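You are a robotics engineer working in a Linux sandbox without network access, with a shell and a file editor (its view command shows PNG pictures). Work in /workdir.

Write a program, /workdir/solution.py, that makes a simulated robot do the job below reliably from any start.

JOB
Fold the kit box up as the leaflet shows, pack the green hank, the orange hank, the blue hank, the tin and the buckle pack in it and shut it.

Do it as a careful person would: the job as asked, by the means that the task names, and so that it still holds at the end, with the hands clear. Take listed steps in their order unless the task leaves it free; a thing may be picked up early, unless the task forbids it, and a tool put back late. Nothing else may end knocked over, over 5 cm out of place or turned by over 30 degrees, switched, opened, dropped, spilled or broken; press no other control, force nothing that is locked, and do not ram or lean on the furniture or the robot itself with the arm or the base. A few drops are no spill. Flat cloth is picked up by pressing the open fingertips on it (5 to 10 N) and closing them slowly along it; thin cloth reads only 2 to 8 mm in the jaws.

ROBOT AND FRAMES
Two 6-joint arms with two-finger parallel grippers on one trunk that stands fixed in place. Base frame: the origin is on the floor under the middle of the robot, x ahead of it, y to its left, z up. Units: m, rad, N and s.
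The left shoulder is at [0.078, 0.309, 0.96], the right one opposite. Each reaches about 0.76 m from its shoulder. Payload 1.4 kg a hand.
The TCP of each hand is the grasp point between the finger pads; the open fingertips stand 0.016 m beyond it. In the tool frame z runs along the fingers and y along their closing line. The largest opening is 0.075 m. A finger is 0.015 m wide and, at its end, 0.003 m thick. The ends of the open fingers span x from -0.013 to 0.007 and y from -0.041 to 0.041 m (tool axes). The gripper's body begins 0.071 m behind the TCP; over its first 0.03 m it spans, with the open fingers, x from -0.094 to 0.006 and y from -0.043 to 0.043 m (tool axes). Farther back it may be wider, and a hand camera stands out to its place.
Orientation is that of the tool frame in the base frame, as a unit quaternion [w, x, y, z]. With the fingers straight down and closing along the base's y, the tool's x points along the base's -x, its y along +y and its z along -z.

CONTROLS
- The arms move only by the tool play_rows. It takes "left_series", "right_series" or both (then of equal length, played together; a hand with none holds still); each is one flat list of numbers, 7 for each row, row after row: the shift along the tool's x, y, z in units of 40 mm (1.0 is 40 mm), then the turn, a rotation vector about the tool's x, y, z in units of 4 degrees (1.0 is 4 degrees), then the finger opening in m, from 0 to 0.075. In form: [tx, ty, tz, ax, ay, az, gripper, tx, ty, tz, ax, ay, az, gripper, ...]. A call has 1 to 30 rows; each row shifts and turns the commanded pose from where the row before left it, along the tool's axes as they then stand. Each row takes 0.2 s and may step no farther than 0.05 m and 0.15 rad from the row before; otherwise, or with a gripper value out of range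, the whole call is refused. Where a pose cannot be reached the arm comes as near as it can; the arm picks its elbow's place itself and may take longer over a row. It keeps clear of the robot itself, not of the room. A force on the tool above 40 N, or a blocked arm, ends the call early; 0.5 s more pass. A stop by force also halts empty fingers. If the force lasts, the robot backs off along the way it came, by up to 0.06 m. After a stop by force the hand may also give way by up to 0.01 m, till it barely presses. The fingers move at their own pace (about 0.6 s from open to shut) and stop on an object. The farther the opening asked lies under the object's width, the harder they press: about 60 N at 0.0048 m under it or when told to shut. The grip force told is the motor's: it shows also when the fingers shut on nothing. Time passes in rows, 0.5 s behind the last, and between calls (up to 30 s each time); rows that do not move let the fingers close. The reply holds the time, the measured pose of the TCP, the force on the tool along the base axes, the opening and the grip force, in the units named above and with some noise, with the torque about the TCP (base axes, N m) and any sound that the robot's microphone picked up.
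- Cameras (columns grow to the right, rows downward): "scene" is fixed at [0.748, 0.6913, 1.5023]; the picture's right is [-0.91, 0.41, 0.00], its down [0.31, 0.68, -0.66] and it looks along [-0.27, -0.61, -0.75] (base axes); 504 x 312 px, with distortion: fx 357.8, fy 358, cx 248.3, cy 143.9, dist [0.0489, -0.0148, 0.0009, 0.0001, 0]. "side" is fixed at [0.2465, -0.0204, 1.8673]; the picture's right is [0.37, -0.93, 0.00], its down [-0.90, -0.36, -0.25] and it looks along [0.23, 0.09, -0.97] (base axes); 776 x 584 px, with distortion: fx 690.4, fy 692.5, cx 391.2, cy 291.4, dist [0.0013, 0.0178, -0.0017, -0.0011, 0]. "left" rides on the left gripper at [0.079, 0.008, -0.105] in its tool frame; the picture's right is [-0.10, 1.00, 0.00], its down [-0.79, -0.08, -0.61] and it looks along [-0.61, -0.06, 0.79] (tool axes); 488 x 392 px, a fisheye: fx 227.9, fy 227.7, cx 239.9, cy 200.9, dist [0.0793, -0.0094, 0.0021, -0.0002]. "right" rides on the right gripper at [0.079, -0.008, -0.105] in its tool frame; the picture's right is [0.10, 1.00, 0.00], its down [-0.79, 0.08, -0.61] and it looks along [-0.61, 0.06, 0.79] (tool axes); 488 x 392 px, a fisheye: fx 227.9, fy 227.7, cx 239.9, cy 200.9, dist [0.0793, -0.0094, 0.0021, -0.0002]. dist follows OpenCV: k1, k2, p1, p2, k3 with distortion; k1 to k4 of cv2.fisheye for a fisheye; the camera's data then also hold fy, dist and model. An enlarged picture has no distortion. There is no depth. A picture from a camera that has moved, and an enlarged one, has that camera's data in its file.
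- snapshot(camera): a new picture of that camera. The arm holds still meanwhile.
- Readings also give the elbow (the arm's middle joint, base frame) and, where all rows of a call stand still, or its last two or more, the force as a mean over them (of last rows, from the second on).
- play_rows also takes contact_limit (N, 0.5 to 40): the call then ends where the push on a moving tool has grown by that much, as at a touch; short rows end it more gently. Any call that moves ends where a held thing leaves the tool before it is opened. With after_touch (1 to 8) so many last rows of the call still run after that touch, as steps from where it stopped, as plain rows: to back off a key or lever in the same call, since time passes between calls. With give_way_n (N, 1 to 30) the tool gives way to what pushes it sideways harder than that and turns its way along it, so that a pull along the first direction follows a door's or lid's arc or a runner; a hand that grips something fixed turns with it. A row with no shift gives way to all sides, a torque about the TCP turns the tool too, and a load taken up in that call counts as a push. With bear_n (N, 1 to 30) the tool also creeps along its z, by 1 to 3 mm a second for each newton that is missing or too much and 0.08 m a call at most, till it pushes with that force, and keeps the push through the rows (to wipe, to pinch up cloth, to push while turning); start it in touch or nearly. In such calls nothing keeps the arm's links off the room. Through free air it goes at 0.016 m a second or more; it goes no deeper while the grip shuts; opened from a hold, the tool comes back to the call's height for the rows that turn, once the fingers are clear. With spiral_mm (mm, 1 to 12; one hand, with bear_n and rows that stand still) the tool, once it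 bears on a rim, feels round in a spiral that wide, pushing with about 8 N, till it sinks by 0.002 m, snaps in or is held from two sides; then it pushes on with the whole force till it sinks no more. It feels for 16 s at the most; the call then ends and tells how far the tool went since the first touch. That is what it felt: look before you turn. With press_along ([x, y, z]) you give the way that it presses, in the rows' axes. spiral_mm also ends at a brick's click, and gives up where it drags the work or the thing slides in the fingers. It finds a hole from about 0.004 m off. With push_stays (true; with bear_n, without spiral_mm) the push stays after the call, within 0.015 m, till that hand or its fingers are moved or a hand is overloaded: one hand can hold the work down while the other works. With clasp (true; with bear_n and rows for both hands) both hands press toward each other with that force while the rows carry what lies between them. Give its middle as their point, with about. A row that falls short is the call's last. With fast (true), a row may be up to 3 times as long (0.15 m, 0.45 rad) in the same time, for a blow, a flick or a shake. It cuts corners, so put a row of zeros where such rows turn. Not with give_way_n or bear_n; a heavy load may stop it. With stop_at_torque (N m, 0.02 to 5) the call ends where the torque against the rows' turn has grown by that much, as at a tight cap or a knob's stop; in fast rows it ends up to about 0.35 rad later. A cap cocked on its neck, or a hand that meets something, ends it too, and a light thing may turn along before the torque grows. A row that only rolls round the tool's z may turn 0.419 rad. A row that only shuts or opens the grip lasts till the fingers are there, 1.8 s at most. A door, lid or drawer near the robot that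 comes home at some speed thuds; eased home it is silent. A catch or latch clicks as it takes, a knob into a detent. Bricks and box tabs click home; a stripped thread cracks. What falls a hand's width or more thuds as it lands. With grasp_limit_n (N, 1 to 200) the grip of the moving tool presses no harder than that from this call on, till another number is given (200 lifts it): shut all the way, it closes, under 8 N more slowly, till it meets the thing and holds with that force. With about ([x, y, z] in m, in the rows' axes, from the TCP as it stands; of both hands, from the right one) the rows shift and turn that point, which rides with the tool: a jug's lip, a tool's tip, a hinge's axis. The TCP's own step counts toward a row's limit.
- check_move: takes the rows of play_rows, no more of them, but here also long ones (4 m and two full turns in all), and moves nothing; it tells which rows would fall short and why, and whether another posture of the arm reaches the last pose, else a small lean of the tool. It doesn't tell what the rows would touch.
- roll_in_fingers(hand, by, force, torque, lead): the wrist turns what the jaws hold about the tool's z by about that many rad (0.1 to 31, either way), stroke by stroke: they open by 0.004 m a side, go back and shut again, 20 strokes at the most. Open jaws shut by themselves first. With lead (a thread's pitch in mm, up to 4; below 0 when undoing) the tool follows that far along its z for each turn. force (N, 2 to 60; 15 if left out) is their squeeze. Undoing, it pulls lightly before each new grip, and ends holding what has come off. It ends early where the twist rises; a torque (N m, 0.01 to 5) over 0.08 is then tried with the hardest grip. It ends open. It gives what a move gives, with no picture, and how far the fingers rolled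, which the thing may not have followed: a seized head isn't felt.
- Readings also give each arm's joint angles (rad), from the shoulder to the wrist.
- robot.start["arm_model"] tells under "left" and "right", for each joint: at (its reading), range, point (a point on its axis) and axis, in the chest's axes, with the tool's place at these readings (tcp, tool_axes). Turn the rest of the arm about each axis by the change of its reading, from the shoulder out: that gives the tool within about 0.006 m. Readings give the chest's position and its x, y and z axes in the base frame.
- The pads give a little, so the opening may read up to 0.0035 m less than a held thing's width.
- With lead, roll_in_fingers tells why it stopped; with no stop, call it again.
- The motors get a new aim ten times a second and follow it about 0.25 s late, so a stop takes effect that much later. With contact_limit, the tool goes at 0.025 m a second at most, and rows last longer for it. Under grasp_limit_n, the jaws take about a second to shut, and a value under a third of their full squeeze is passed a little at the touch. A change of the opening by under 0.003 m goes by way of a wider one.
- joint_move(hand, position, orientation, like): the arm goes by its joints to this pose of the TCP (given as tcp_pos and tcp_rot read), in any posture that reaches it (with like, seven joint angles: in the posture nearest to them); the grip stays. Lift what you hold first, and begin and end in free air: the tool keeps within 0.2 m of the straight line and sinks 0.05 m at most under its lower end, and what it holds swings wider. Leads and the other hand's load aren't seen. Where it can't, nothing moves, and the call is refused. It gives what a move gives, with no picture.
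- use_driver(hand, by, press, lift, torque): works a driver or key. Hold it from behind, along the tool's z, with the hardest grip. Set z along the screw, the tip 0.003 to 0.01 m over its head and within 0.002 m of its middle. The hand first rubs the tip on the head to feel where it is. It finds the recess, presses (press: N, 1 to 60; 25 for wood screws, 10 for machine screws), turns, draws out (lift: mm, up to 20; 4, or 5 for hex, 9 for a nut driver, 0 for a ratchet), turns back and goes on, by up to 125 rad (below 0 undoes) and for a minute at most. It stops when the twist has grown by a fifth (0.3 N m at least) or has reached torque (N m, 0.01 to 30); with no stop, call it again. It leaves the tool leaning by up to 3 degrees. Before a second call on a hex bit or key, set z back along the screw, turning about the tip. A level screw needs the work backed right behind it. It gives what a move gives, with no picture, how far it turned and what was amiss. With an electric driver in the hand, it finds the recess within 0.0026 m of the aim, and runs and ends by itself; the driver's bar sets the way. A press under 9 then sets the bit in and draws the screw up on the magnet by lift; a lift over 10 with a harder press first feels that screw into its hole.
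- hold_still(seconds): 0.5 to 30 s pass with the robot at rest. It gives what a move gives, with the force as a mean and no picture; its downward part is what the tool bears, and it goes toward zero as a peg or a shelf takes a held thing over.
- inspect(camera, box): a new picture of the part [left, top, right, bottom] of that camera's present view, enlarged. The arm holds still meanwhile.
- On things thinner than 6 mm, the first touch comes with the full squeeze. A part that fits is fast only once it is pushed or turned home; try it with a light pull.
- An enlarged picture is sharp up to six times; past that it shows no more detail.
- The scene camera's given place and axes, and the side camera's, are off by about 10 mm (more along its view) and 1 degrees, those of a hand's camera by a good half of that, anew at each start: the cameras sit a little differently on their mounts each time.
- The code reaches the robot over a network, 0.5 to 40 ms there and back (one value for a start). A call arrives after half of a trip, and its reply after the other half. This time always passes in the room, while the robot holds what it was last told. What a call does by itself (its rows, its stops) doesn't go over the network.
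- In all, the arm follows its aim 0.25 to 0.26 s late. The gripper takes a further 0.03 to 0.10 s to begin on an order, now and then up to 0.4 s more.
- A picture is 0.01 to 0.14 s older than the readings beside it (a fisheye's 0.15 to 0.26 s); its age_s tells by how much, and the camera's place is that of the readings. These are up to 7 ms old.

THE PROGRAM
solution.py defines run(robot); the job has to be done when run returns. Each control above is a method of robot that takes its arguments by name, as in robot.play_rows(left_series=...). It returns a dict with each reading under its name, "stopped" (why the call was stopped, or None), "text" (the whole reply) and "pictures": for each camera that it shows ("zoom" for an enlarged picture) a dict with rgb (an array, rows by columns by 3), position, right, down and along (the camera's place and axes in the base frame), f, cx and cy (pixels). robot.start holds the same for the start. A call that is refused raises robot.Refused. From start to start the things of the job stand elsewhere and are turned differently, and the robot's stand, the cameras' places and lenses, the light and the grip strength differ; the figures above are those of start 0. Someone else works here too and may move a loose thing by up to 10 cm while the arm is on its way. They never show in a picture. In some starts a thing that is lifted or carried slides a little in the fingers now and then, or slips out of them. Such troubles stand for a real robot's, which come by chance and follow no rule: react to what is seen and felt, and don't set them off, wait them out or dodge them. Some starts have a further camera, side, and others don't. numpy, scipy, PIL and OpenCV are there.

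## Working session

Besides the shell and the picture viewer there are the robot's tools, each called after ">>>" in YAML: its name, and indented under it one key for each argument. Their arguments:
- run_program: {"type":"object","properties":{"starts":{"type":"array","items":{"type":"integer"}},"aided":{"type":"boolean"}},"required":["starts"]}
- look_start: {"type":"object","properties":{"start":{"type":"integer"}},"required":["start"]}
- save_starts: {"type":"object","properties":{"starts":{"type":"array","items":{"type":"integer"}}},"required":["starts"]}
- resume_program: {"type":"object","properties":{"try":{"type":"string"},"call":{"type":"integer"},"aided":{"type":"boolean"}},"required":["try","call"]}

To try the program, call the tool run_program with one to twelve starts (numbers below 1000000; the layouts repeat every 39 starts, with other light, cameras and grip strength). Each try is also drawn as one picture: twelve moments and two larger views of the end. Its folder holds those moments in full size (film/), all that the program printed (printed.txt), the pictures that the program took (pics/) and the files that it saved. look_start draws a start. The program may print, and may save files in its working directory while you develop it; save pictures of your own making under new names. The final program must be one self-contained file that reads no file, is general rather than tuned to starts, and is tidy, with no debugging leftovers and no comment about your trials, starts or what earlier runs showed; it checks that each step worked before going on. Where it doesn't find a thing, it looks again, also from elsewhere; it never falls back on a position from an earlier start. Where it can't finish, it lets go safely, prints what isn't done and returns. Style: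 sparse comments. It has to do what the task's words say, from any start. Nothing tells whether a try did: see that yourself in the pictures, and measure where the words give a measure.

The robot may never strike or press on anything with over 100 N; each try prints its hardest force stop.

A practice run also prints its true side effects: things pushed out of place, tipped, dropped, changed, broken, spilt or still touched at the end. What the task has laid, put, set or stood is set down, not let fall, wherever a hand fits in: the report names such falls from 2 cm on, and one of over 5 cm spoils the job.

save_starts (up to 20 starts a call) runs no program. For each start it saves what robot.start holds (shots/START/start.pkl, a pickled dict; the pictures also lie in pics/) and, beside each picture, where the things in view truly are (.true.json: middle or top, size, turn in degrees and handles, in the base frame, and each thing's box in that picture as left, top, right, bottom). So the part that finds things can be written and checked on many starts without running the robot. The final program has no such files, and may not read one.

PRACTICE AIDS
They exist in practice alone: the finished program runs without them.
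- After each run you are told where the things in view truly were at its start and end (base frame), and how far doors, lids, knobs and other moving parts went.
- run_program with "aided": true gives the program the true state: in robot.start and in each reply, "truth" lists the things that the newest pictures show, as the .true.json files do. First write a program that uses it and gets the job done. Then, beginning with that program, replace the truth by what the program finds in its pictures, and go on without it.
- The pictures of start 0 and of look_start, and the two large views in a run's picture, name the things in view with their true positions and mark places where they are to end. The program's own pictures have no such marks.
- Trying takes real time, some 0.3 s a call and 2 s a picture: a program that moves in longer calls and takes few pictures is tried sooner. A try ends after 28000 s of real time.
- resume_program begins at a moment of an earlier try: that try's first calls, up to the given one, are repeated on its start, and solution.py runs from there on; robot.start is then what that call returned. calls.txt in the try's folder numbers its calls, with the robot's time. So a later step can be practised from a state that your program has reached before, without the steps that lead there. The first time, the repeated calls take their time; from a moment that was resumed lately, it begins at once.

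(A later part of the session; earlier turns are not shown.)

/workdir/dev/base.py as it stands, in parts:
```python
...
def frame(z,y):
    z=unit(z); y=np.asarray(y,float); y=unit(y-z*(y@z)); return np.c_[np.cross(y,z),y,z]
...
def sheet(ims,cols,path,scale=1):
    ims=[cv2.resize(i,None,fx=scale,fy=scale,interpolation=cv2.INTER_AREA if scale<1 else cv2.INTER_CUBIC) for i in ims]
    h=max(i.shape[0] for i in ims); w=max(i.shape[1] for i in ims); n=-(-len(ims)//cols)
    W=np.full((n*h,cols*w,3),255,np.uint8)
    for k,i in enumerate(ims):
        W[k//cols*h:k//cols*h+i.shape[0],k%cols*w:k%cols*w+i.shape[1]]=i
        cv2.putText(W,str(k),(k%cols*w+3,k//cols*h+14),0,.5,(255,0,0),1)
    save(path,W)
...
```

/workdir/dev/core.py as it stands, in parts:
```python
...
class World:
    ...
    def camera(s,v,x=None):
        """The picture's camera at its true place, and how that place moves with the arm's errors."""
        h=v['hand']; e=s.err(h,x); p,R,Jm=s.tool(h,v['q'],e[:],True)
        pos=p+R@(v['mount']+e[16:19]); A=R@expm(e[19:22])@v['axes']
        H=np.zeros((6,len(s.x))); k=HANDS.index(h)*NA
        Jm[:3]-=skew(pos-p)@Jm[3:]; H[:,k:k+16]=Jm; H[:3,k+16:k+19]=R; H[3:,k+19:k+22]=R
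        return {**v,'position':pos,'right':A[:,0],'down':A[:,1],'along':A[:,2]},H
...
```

View /workdir/pics/a.png

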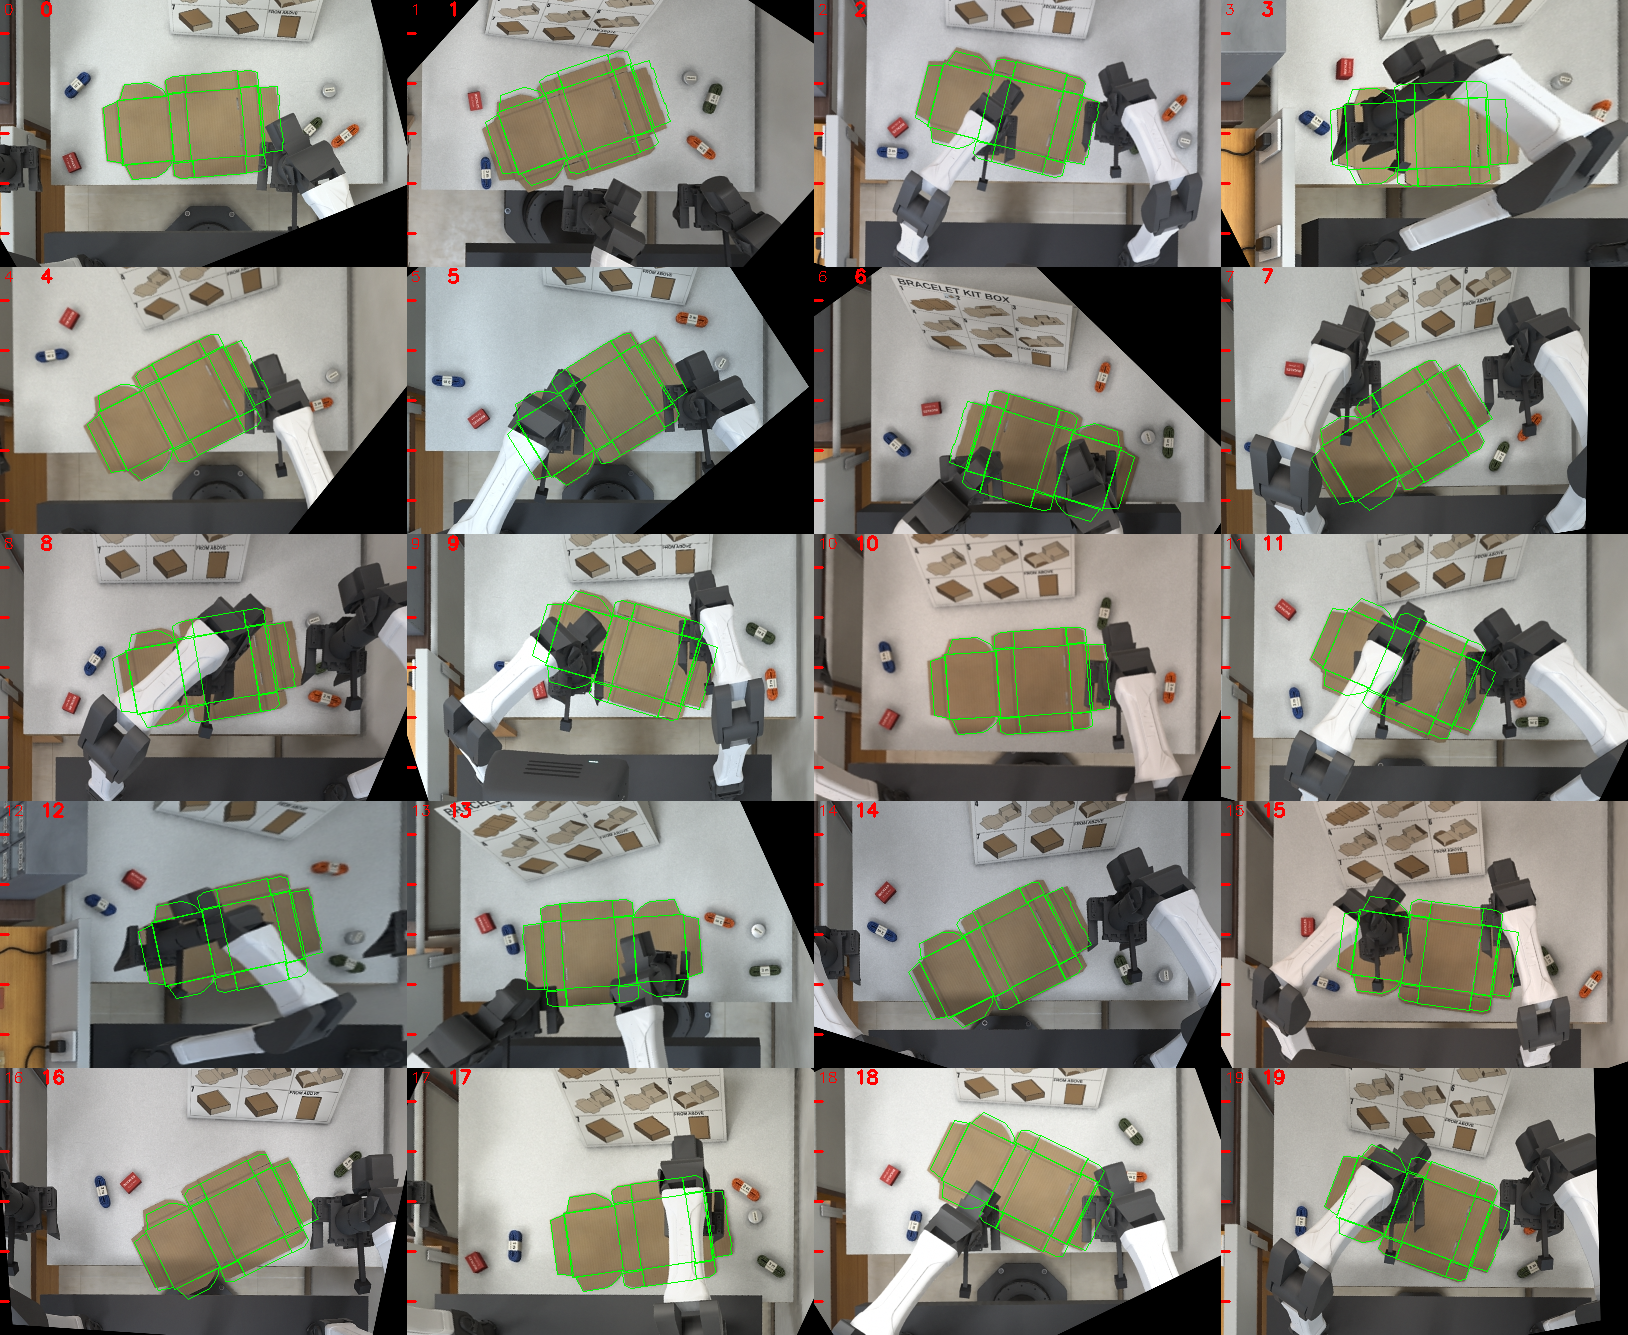

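View /workdir/pics/b.png

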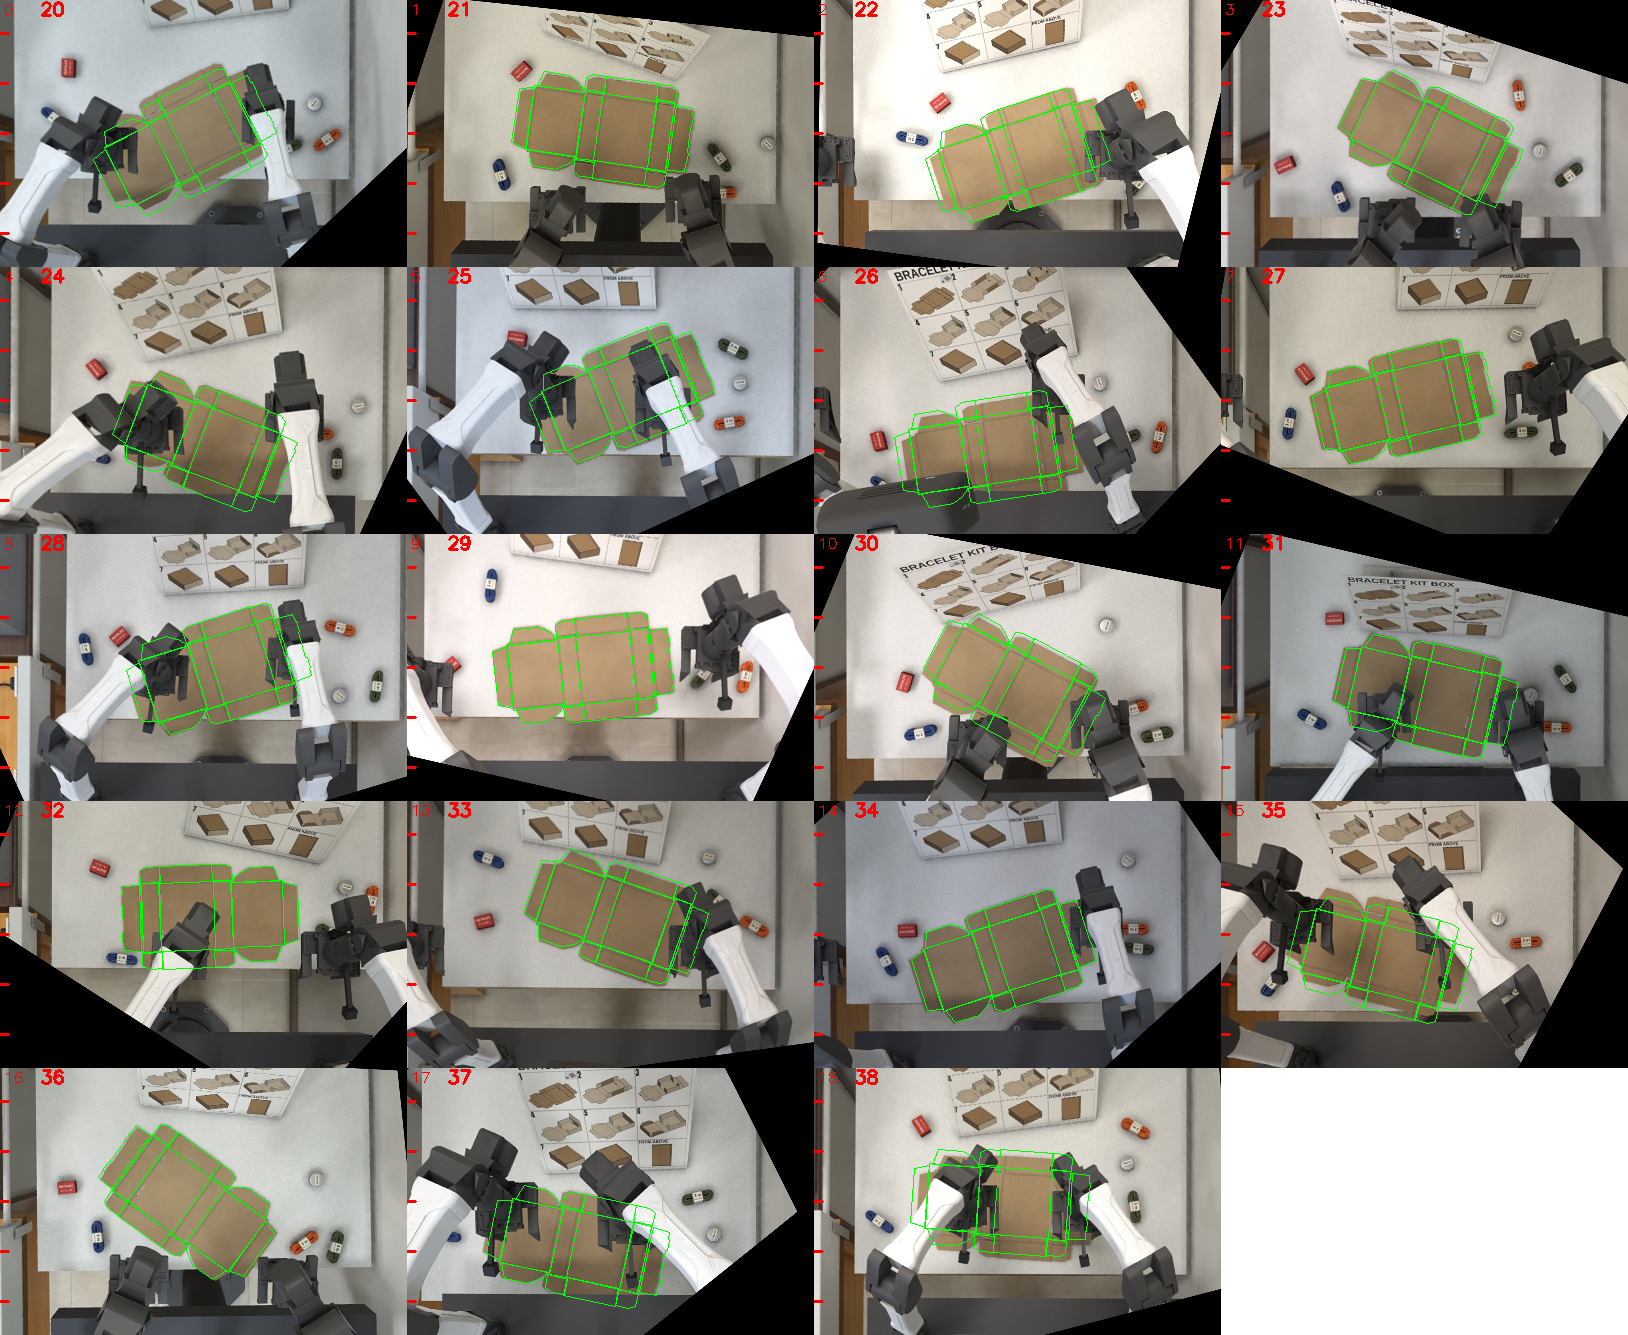

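```bash
mkdir -p /workdir/src && cd /workdir/src && cat > a_geometry.py <<'E'
"""Folds the kit box, packs it and shuts it."""
import itertools

import cv2
import numpy as np
from scipy.spatial.transform import Rotation

rad, deg, norm = np.radians, np.degrees, np.linalg.norm
EX, EY, EZ = np.eye(3)
HANDS = ("left", "right")
JOINTS = [0, 1, 3, 4, 5, 6]
TABLE = 0.74
TIP = 0.016
OPEN = 0.075


class Trouble(Exception):
    pass


def mm(a):
    return np.array(a, float) / 1000


def unit(v):
    v = np.asarray(v, float)
    return v / (norm(v, axis=-1, keepdims=True) + 1e-12)


def skew(v):
    return np.array([[0, -v[2], v[1]], [v[2], 0, -v[0]], [-v[1], v[0], 0]])


def expm(v):
    return cv2.Rodrigues(np.asarray(v, float))[0]


def logm(R):
    return Rotation.from_matrix(R).as_rotvec()


def turn(axis, degrees):
    return expm(unit(axis) * rad(degrees))


def turns(axis, angles):
    K, a = skew(axis), np.asarray(angles)[..., None, None]
    return np.eye(3) + np.sin(a) * K + (1 - np.cos(a)) * (K @ K)


def axes(z, y):
    z = unit(z)
    y = unit(y - z * np.dot(y, z))
    return np.c_[np.cross(y, z), y, z]


def wrap(a):
    return (a + np.pi) % (2 * np.pi) - np.pi


def hand_spheres(width):
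    """Centre and radius of the spheres that cover a hand, in its tool frame."""
    rows = [(x, y, -90, 27) for x in (-70, -18) for y in (-26, 26)]
    rows += [(-45, 0, -125, 36), (81, 0, -108, 21), (50, 0, -115, 12), (20, 0, -120, 12)]
    for side in (-1, 1):
        for x, y, z, r in ((-3, 1.5, 10, 6), (-4, 2, -3, 9), (-8, 5, -20, 12), (-10, 11, -45, 15), (-30, 11, -52, 15)):
            rows.append((x, side * (width * 500 + y), z, r))
    return mm(rows)


class Arm:
    """Kinematics of one arm as its motors read."""

    def __init__(self, model, chest):
        self.q0 = np.array(model["at"])[JOINTS]
        self.limits = np.array(model["range"])[JOINTS]
        self.points = np.array(model["point"])[JOINTS] + chest
        self.axes = unit(np.array(model["axis"])[JOINTS])
        self.p = np.array(model["tcp"]) + chest
        u, _, v = np.linalg.svd(np.array(model["tool_axes"]).T)
        self.R = u @ v
        P, A = self.points, self.axes
        self.out = unit(np.cross(A[1], EZ))
        self.wrist = P[5] + A[5] * (A[5] @ (P[4] - P[5]))
        fore = unit(P[3] - P[2])
        bow = P[2] + 0.06 * turn(A[1], -76) @ fore
        nose = unit(P[4] - self.wrist)
        self.body = [(1, P[1] + (P[2] - P[1]) * s, 0.042) for s in (0.3, 0.55, 0.8)]
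        self.body += [(2, P[2], 0.055), (2, bow, 0.055)]
        self.body += [(2, bow + (P[3] - bow) * s, 0.04) for s in (0.25, 0.45, 0.65, 0.83, 1)]
        self.body += [(3, self.wrist + nose * 0.062, 0.04), (3, (P[3] + self.wrist) / 2 + nose * 0.035, 0.035),
                      (4, self.wrist, 0.038)]

    def fk(self, q, full=False):
        R, t, P, A = np.eye(3), np.zeros(3), [], []
        for point, axis, angle in zip(self.points, self.axes, q - self.q0):
            P.append(R @ point + t)
            A.append(R @ axis)
            E = expm(axis * angle)
            t, R = t + R @ (point - E @ point), R @ E
        pose = R @ self.p + t, R @ self.R
        return (*pose, np.array(P), np.array(A)) if full else pose

    def jacobian(self, q):
        p, R, P, A = self.fk(q, True)
        return p, R, np.vstack([np.cross(A, p - P).T, A.T])

    def ik(self, p, R):
        """Joint angles for many poses, and how far each stays inside the joints' ranges (rad)."""
        p, R = np.reshape(p, (-1, 3)), np.reshape(R, (-1, 3, 3))
        P, A = self.points, self.axes
        wrist = p + R @ (self.R.T @ (self.wrist - self.p)) - P[0]
        swing = wrap(np.arctan2(wrist[:, 1], wrist[:, 0]) - np.arctan2(self.out[1], self.out[0]))
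        back = turns(EZ, -swing)
        M = back @ R @ self.R.T

        def flat(v):
            return v @ self.out + 1j * v[..., 2]

        z = M @ A[5]
        side = A[1] @ np.cross(A[4], A[5])
        d5 = (np.arcsin(np.clip(z @ A[1], -1, 1)) - np.arcsin(A[1] @ A[5])) * np.sign(side)
        E5 = turns(A[4], d5)
        pitch = -np.angle(flat(z) / flat(E5 @ A[5]))
        rest = (turns(A[1], pitch) @ E5).transpose(0, 2, 1) @ M @ A[4]
        d6 = np.arctan2(np.cross(A[4], rest) @ A[5], rest @ A[4])
        goal = flat(np.einsum("nij,nj->ni", back, wrist) + P[0] - P[1]) - flat(self.wrist - P[3]) * np.exp(-1j * pitch)
        upper, fore = flat(P[2] - P[1]), flat(P[3] - P[2])
        cos = (abs(goal) ** 2 - abs(upper) ** 2 - abs(fore) ** 2) / (2 * abs(upper) * abs(fore))
        d3 = np.arccos(cos.clip(-1, 1)) + np.angle(fore / upper)
        d2 = -np.angle(goal / (upper + fore * np.exp(-1j * d3)))
        middle = self.limits.mean(1)
        q = middle + wrap(self.q0 + np.c_[swing * A[0][2], d2, d3, pitch - d2 - d3, d5, d6] - middle)
        room = np.minimum(q - self.limits[:, 0], self.limits[:, 1] - q).min(1)
        return q, np.minimum(room, np.where(cos < 1, np.arccos(cos.clip(-1, 1)), 1 - cos) - 0.3)

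    def refine(self, p, R, q):
        for _ in range(20):
            a, B, J = self.jacobian(q)
            miss = np.r_[p - a, 0.2 * logm(R @ B.T)]
            if norm(miss) < 5e-5:
                break
            J[3:] *= 0.2
            q = q + J.T @ np.linalg.solve(J @ J.T + 1e-4 * np.eye(6), miss)
        return q

    def spheres(self, Q, width=OPEN):
        """Centres (pose, sphere, 3) and radii of the spheres that cover the arm and its hand."""
        Q = np.reshape(Q, (-1, 6)) - self.q0
        R, t, links = np.eye(3), np.zeros(3), []
        for point, axis, angles in zip(self.points, self.axes, Q.T):
            E = turns(axis, angles)
            t, R = t + (R @ (point - E @ point)[..., None])[..., 0], R @ E
            links.append((R, t))
        hand = hand_spheres(width)
        parts = self.body + [(5, self.p + self.R @ s[:3], s[3]) for s in hand]
        return np.stack([links[k][0] @ c + links[k][1] for k, c, _ in parts], 1), np.array([r for *_, r in parts])


def project(camera, points):
    view = np.array([camera["right"], camera["down"], camera["along"]])
    x, y, z = np.moveaxis((np.asarray(points, float) - camera["position"]) @ view.T, -1, 0)
    k = camera.get("dist")
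    if camera.get("model") == "fisheye":
        r = np.hypot(x, y) + 1e-12
        a = np.arctan2(r, z)
        scale = a * np.polyval([k[3], k[2], k[1], k[0], 1], a * a) / r
        u, v = x * scale, y * scale
    else:
        u, v = x / np.maximum(z, 1e-3), y / np.maximum(z, 1e-3)
        if k is not None:
            r2 = np.minimum(u * u + v * v, 2)
            g = np.polyval([k[4], k[1], k[0], 1], r2)
            u, v = (u * g + 2 * k[2] * u * v + k[3] * (r2 + 2 * u * u),
                    v * g + k[2] * (r2 + 2 * v * v) + 2 * k[3] * u * v)
    return np.stack([camera["f"] * u + camera["cx"], camera.get("fy", camera["f"]) * v + camera["cy"]], -1)
E
cat > /workdir/dev/t3.py <<'E'
import sys,pickle,time; sys.path.insert(0,'/workdir/src')
from a_geometry import *
from base import sheet
np.set_printoptions(precision=4,suppress=True)
for n in (0,5,9):
  s=pickle.load(open(f'/workdir/shots/{n}/start.pkl','rb'))
  for h in HANDS:
    A=Arm(s['arm_model'][h],np.array([0,0,.96])); rng=np.random.default_rng(0)
    Q=A.limits.mean(1)+rng.uniform(-.35,.35,(300,6))*np.diff(A.limits)[:,0]; F=[A.fk(q) for q in Q]
    t=time.time(); q,m=A.ik([f[0] for f in F],[f[1] for f in F]); t=time.time()-t
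    e=abs(q-Q).max(1); print(n,h,np.percentile(e,[50,80,90]),t,A.limits.T if n==0 else '')
s=pickle.load(open(f'/workdir/shots/0/start.pkl','rb')); arms={h:Arm(s['arm_model'][h],np.array([0,0,.96])) for h in HANDS}
ims=[]
for c,q,w in pickle.load(open('/workdir/runs/016_start0/z.pkl','rb')):
    if c.get('model')=='fisheye': continue
    im=c['rgb'].copy()
    for h in HANDS:
        C,r=arms[h].spheres(q[h],w[h])
        for p,rr in zip(C[0],r):
            u=project(c,p); cv2.circle(im,tuple(np.int32(u)),int(c['f']*rr/((p-c['position'])@c['along'])),(0,255,0),1)
    ims.append(cv2.resize(im,(776,int(776*im.shape[0]/im.shape[1]))))
sheet(ims,2,'/workdir/pics/a.png')
E
cd /workdir/dev && python3 t3.py
```

```text
0 left [0.0001 0.0002 3.1414] 0.0010881423950195312 [[-2.5831 -1.5359  0.0349 -1.5359  0.0349 -2.0595]
 [ 3.0194  2.0595  3.0543  1.5359  3.1067  2.0595]]
0 right [0.0002 0.0006 3.141 ] 0.0008699893951416016 [[-2.5831 -1.5359  0.0349 -1.5359  0.0349 -2.0595]
 [ 3.0194  2.0595  3.0543  1.5359  3.1067  2.0595]]
5 left [0.0002 0.0004 3.1415] 0.0008633136749267578 
5 right [0.     0.0001 3.1415] 0.0008091926574707031 
9 left [0.     0.0001 3.1415] 0.0008704662322998047 
9 right [0.0001 0.0002 3.1414] 0.0008094310760498047 
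```

View /workdir/pics/a.png

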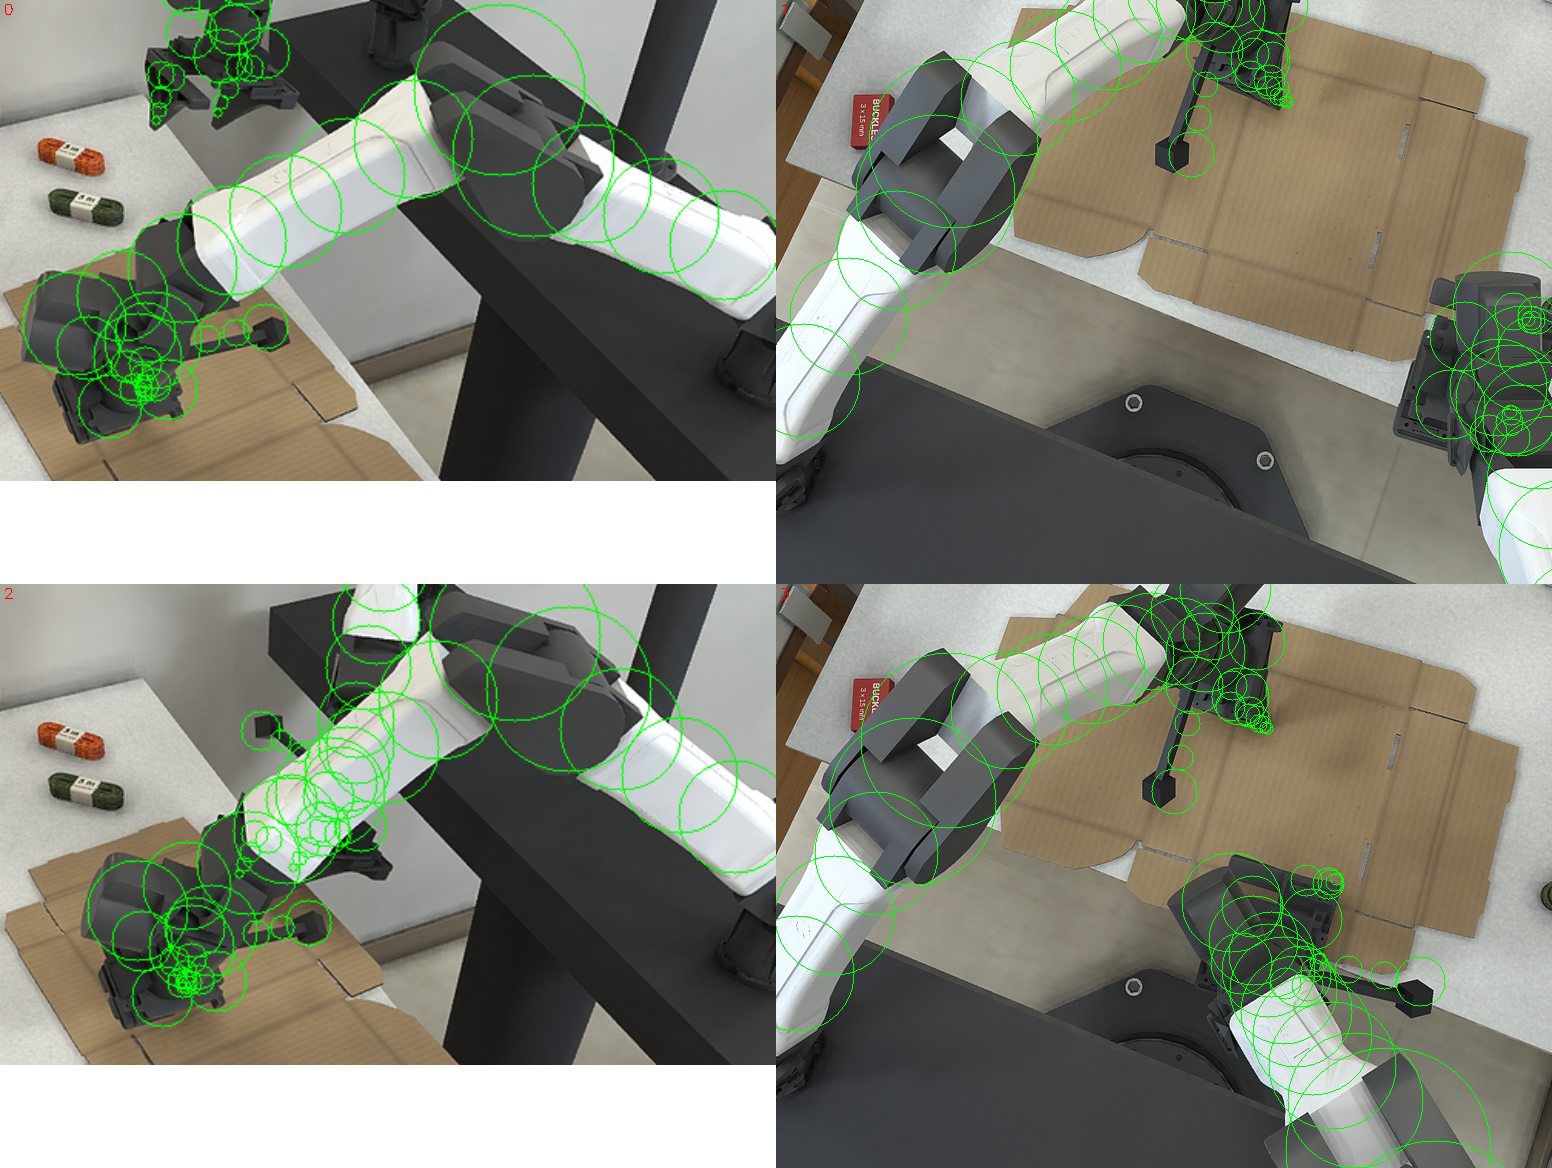

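```bash
cd /workdir && ls -la . src dev && cat src/a_geometry.py
```

```text
.:
total 40
drwxr-xr-x  8 agent agent 4096 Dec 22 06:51 .
drwxr-xr-x 22 root  root  4096 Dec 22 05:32 ..
drwxr-xr-x  3 agent agent 4096 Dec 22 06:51 dev
drwxr-xr-x  2 agent agent 4096 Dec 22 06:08 pics
drwxr-xr-x 21 agent agent 4096 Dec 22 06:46 runs
drwxr-xr-x 41 agent agent 4096 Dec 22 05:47 shots
-rw-r--r--  1 agent agent 1011 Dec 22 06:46 solution.py
drwxr-xr-x  2 agent agent 4096 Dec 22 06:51 src
drwxr-xr-x  3 agent agent 4096 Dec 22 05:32 start0

dev:
total 60
drwxr-xr-x 3 agent agent  4096 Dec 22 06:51 .
drwxr-xr-x 8 agent agent  4096 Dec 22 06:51 ..
drwxr-xr-x 2 agent agent  4096 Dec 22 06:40 __pycache__
-rw-r--r-- 1 agent agent  3487 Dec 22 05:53 base.py
-rw-r--r-- 1 agent agent 12732 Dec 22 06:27 core.py
-rw-r--r-- 1 agent agent  3874 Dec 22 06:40 exp.py
-rw-r--r-- 1 agent agent   439 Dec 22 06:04 last.py
-rw-r--r-- 1 agent agent  4484 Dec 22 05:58 model.py
-rw-r--r-- 1 agent agent   447 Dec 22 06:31 t1.py
-rw-r--r-- 1 agent agent   906 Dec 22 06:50 t2.py
-rw-r--r-- 1 agent agent  1186 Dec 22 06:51 t3.py

src:
total 16
drwxr-xr-x 2 agent agent 4096 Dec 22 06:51 .
drwxr-xr-x 8 agent agent 4096 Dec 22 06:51 ..
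-rw-r--r-- 1 agent agent 6782 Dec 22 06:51 a_geometry.py
"""Folds the kit box, packs it and shuts it."""
import itertools

import cv2
import numpy as np
from scipy.spatial.transform import Rotation

rad, deg, norm = np.radians, np.degrees, np.linalg.norm
EX, EY, EZ = np.eye(3)
HANDS = ("left", "right")
JOINTS = [0, 1, 3, 4, 5, 6]
TABLE = 0.74
TIP = 0.016
OPEN = 0.075


class Trouble(Exception):
    pass


def mm(a):
    return np.array(a, float) / 1000


def unit(v):
    v = np.asarray(v, float)
    return v / (norm(v, axis=-1, keepdims=True) + 1e-12)


def skew(v):
    return np.array([[0, -v[2], v[1]], [v[2], 0, -v[0]], [-v[1], v[0], 0]])


def expm(v):
    return cv2.Rodrigues(np.asarray(v, float))[0]


def logm(R):
    return Rotation.from_matrix(R).as_rotvec()


def turn(axis, degrees):
    return expm(unit(axis) * rad(degrees))


def turns(axis, angles):
    K, a = skew(axis), np.asarray(angles)[..., None, None]
    return np.eye(3) + np.sin(a) * K + (1 - np.cos(a)) * (K @ K)


def axes(z, y):
    z = unit(z)
    y = unit(y - z * np.dot(y, z))
    return np.c_[np.cross(y, z), y, z]


def wrap(a):
    return (a + np.pi) % (2 * np.pi) - np.pi


def hand_spheres(width):
    """Centre and radius of the spheres that cover a hand, in its tool frame."""
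    rows = [(x, y, -90, 27) for x in (-70, -18) for y in (-26, 26)]
    rows += [(-45, 0, -125, 36), (81, 0, -108, 21), (50, 0, -115, 12), (20, 0, -120, 12)]
    for side in (-1, 1):
        for x, y, z, r in ((-3, 1.5, 10, 6), (-4, 2, -3, 9), (-8, 5, -20, 12), (-10, 11, -45, 15), (-30, 11, -52, 15)):
            rows.append((x, side * (width * 500 + y), z, r))
    return mm(rows)


class Arm:
    """Kinematics of one arm as its motors read."""

    def __init__(self, model, chest):
        self.q0 = np.array(model["at"])[JOINTS]
        self.limits = np.array(model["range"])[JOINTS]
        self.points = np.array(model["point"])[JOINTS] + chest
        self.axes = unit(np.array(model["axis"])[JOINTS])
        self.p = np.array(model["tcp"]) + chest
        u, _, v = np.linalg.svd(np.array(model["tool_axes"]).T)
        self.R = u @ v
        P, A = self.points, self.axes
        self.out = unit(np.cross(A[1], EZ))
        self.wrist = P[5] + A[5] * (A[5] @ (P[4] - P[5]))
        fore = unit(P[3] - P[2])
        bow = P[2] + 0.06 * turn(A[1], -76) @ fore
        nose = unit(P[4] - self.wrist)
        self.body = [(1, P[1] + (P[2] - P[1]) * s, 0.042) for s in (0.3, 0.55, 0.8)]
        self.body += [(2, P[2], 0.055), (2, bow, 0.055)]
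        self.body += [(2, bow + (P[3] - bow) * s, 0.04) for s in (0.25, 0.45, 0.65, 0.83, 1)]
        self.body += [(3, self.wrist + nose * 0.062, 0.04), (3, (P[3] + self.wrist) / 2 + nose * 0.035, 0.035),
                      (4, self.wrist, 0.038)]

    def fk(self, q, full=False):
        R, t, P, A = np.eye(3), np.zeros(3), [], []
        for point, axis, angle in zip(self.points, self.axes, q - self.q0):
            P.append(R @ point + t)
            A.append(R @ axis)
            E = expm(axis * angle)
            t, R = t + R @ (point - E @ point), R @ E
        pose = R @ self.p + t, R @ self.R
        return (*pose, np.array(P), np.array(A)) if full else pose

    def jacobian(self, q):
        p, R, P, A = self.fk(q, True)
        return p, R, np.vstack([np.cross(A, p - P).T, A.T])

    def ik(self, p, R):
        """Joint angles for many poses, and how far each stays inside the joints' ranges (rad)."""
        p, R = np.reshape(p, (-1, 3)), np.reshape(R, (-1, 3, 3))
        P, A = self.points, self.axes
        wrist = p + R @ (self.R.T @ (self.wrist - self.p)) - P[0]
        swing = wrap(np.arctan2(wrist[:, 1], wrist[:, 0]) - np.arctan2(self.out[1], self.out[0]))
        back = turns(EZ, -swing)
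        M = back @ R @ self.R.T

        def flat(v):
            return v @ self.out + 1j * v[..., 2]

        z = M @ A[5]
        side = A[1] @ np.cross(A[4], A[5])
        d5 = (np.arcsin(np.clip(z @ A[1], -1, 1)) - np.arcsin(A[1] @ A[5])) * np.sign(side)
        E5 = turns(A[4], d5)
        pitch = -np.angle(flat(z) / flat(E5 @ A[5]))
        rest = (turns(A[1], pitch) @ E5).transpose(0, 2, 1) @ M @ A[4]
        d6 = np.arctan2(np.cross(A[4], rest) @ A[5], rest @ A[4])
        goal = flat(np.einsum("nij,nj->ni", back, wrist) + P[0] - P[1]) - flat(self.wrist - P[3]) * np.exp(-1j * pitch)
        upper, fore = flat(P[2] - P[1]), flat(P[3] - P[2])
        cos = (abs(goal) ** 2 - abs(upper) ** 2 - abs(fore) ** 2) / (2 * abs(upper) * abs(fore))
        d3 = np.arccos(cos.clip(-1, 1)) + np.angle(fore / upper)
        d2 = -np.angle(goal / (upper + fore * np.exp(-1j * d3)))
        middle = self.limits.mean(1)
        q = middle + wrap(self.q0 + np.c_[swing * A[0][2], d2, d3, pitch - d2 - d3, d5, d6] - middle)
        room = np.minimum(q - self.limits[:, 0], self.limits[:, 1] - q).min(1)
        return q, np.minimum(room, np.where(cos < 1, np.arccos(cos.clip(-1, 1)), 1 - cos) - 0.3)

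    def refine(self, p, R, q):
        for _ in range(20):
            a, B, J = self.jacobian(q)
            miss = np.r_[p - a, 0.2 * logm(R @ B.T)]
            if norm(miss) < 5e-5:
                break
            J[3:] *= 0.2
            q = q + J.T @ np.linalg.solve(J @ J.T + 1e-4 * np.eye(6), miss)
        return q

    def spheres(self, Q, width=OPEN):
        """Centres (pose, sphere, 3) and radii of the spheres that cover the arm and its hand."""
        Q = np.reshape(Q, (-1, 6)) - self.q0
        R, t, links = np.eye(3), np.zeros(3), []
        for point, axis, angles in zip(self.points, self.axes, Q.T):
            E = turns(axis, angles)
            t, R = t + (R @ (point - E @ point)[..., None])[..., 0], R @ E
            links.append((R, t))
        hand = hand_spheres(width)
        parts = self.body + [(5, self.p + self.R @ s[:3], s[3]) for s in hand]
        return np.stack([links[k][0] @ c + links[k][1] for k, c, _ in parts], 1), np.array([r for *_, r in parts])


def project(camera, points):
    view = np.array([camera["right"], camera["down"], camera["along"]])
    x, y, z = np.moveaxis((np.asarray(points, float) - camera["position"]) @ view.T, -1, 0)
    k = camera.get("dist")
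    if camera.get("model") == "fisheye":
        r = np.hypot(x, y) + 1e-12
        a = np.arctan2(r, z)
        scale = a * np.polyval([k[3], k[2], k[1], k[0], 1], a * a) / r
        u, v = x * scale, y * scale
    else:
        u, v = x / np.maximum(z, 1e-3), y / np.maximum(z, 1e-3)
        if k is not None:
            r2 = np.minimum(u * u + v * v, 2)
            g = np.polyval([k[4], k[1], k[0], 1], r2)
            u, v = (u * g + 2 * k[2] * u * v + k[3] * (r2 + 2 * u * u),
                    v * g + k[2] * (r2 + 2 * v * v) + 2 * k[3] * u * v)
    return np.stack([camera["f"] * u + camera["cx"], camera.get("fy", camera["f"]) * v + camera["cy"]], -1)
```

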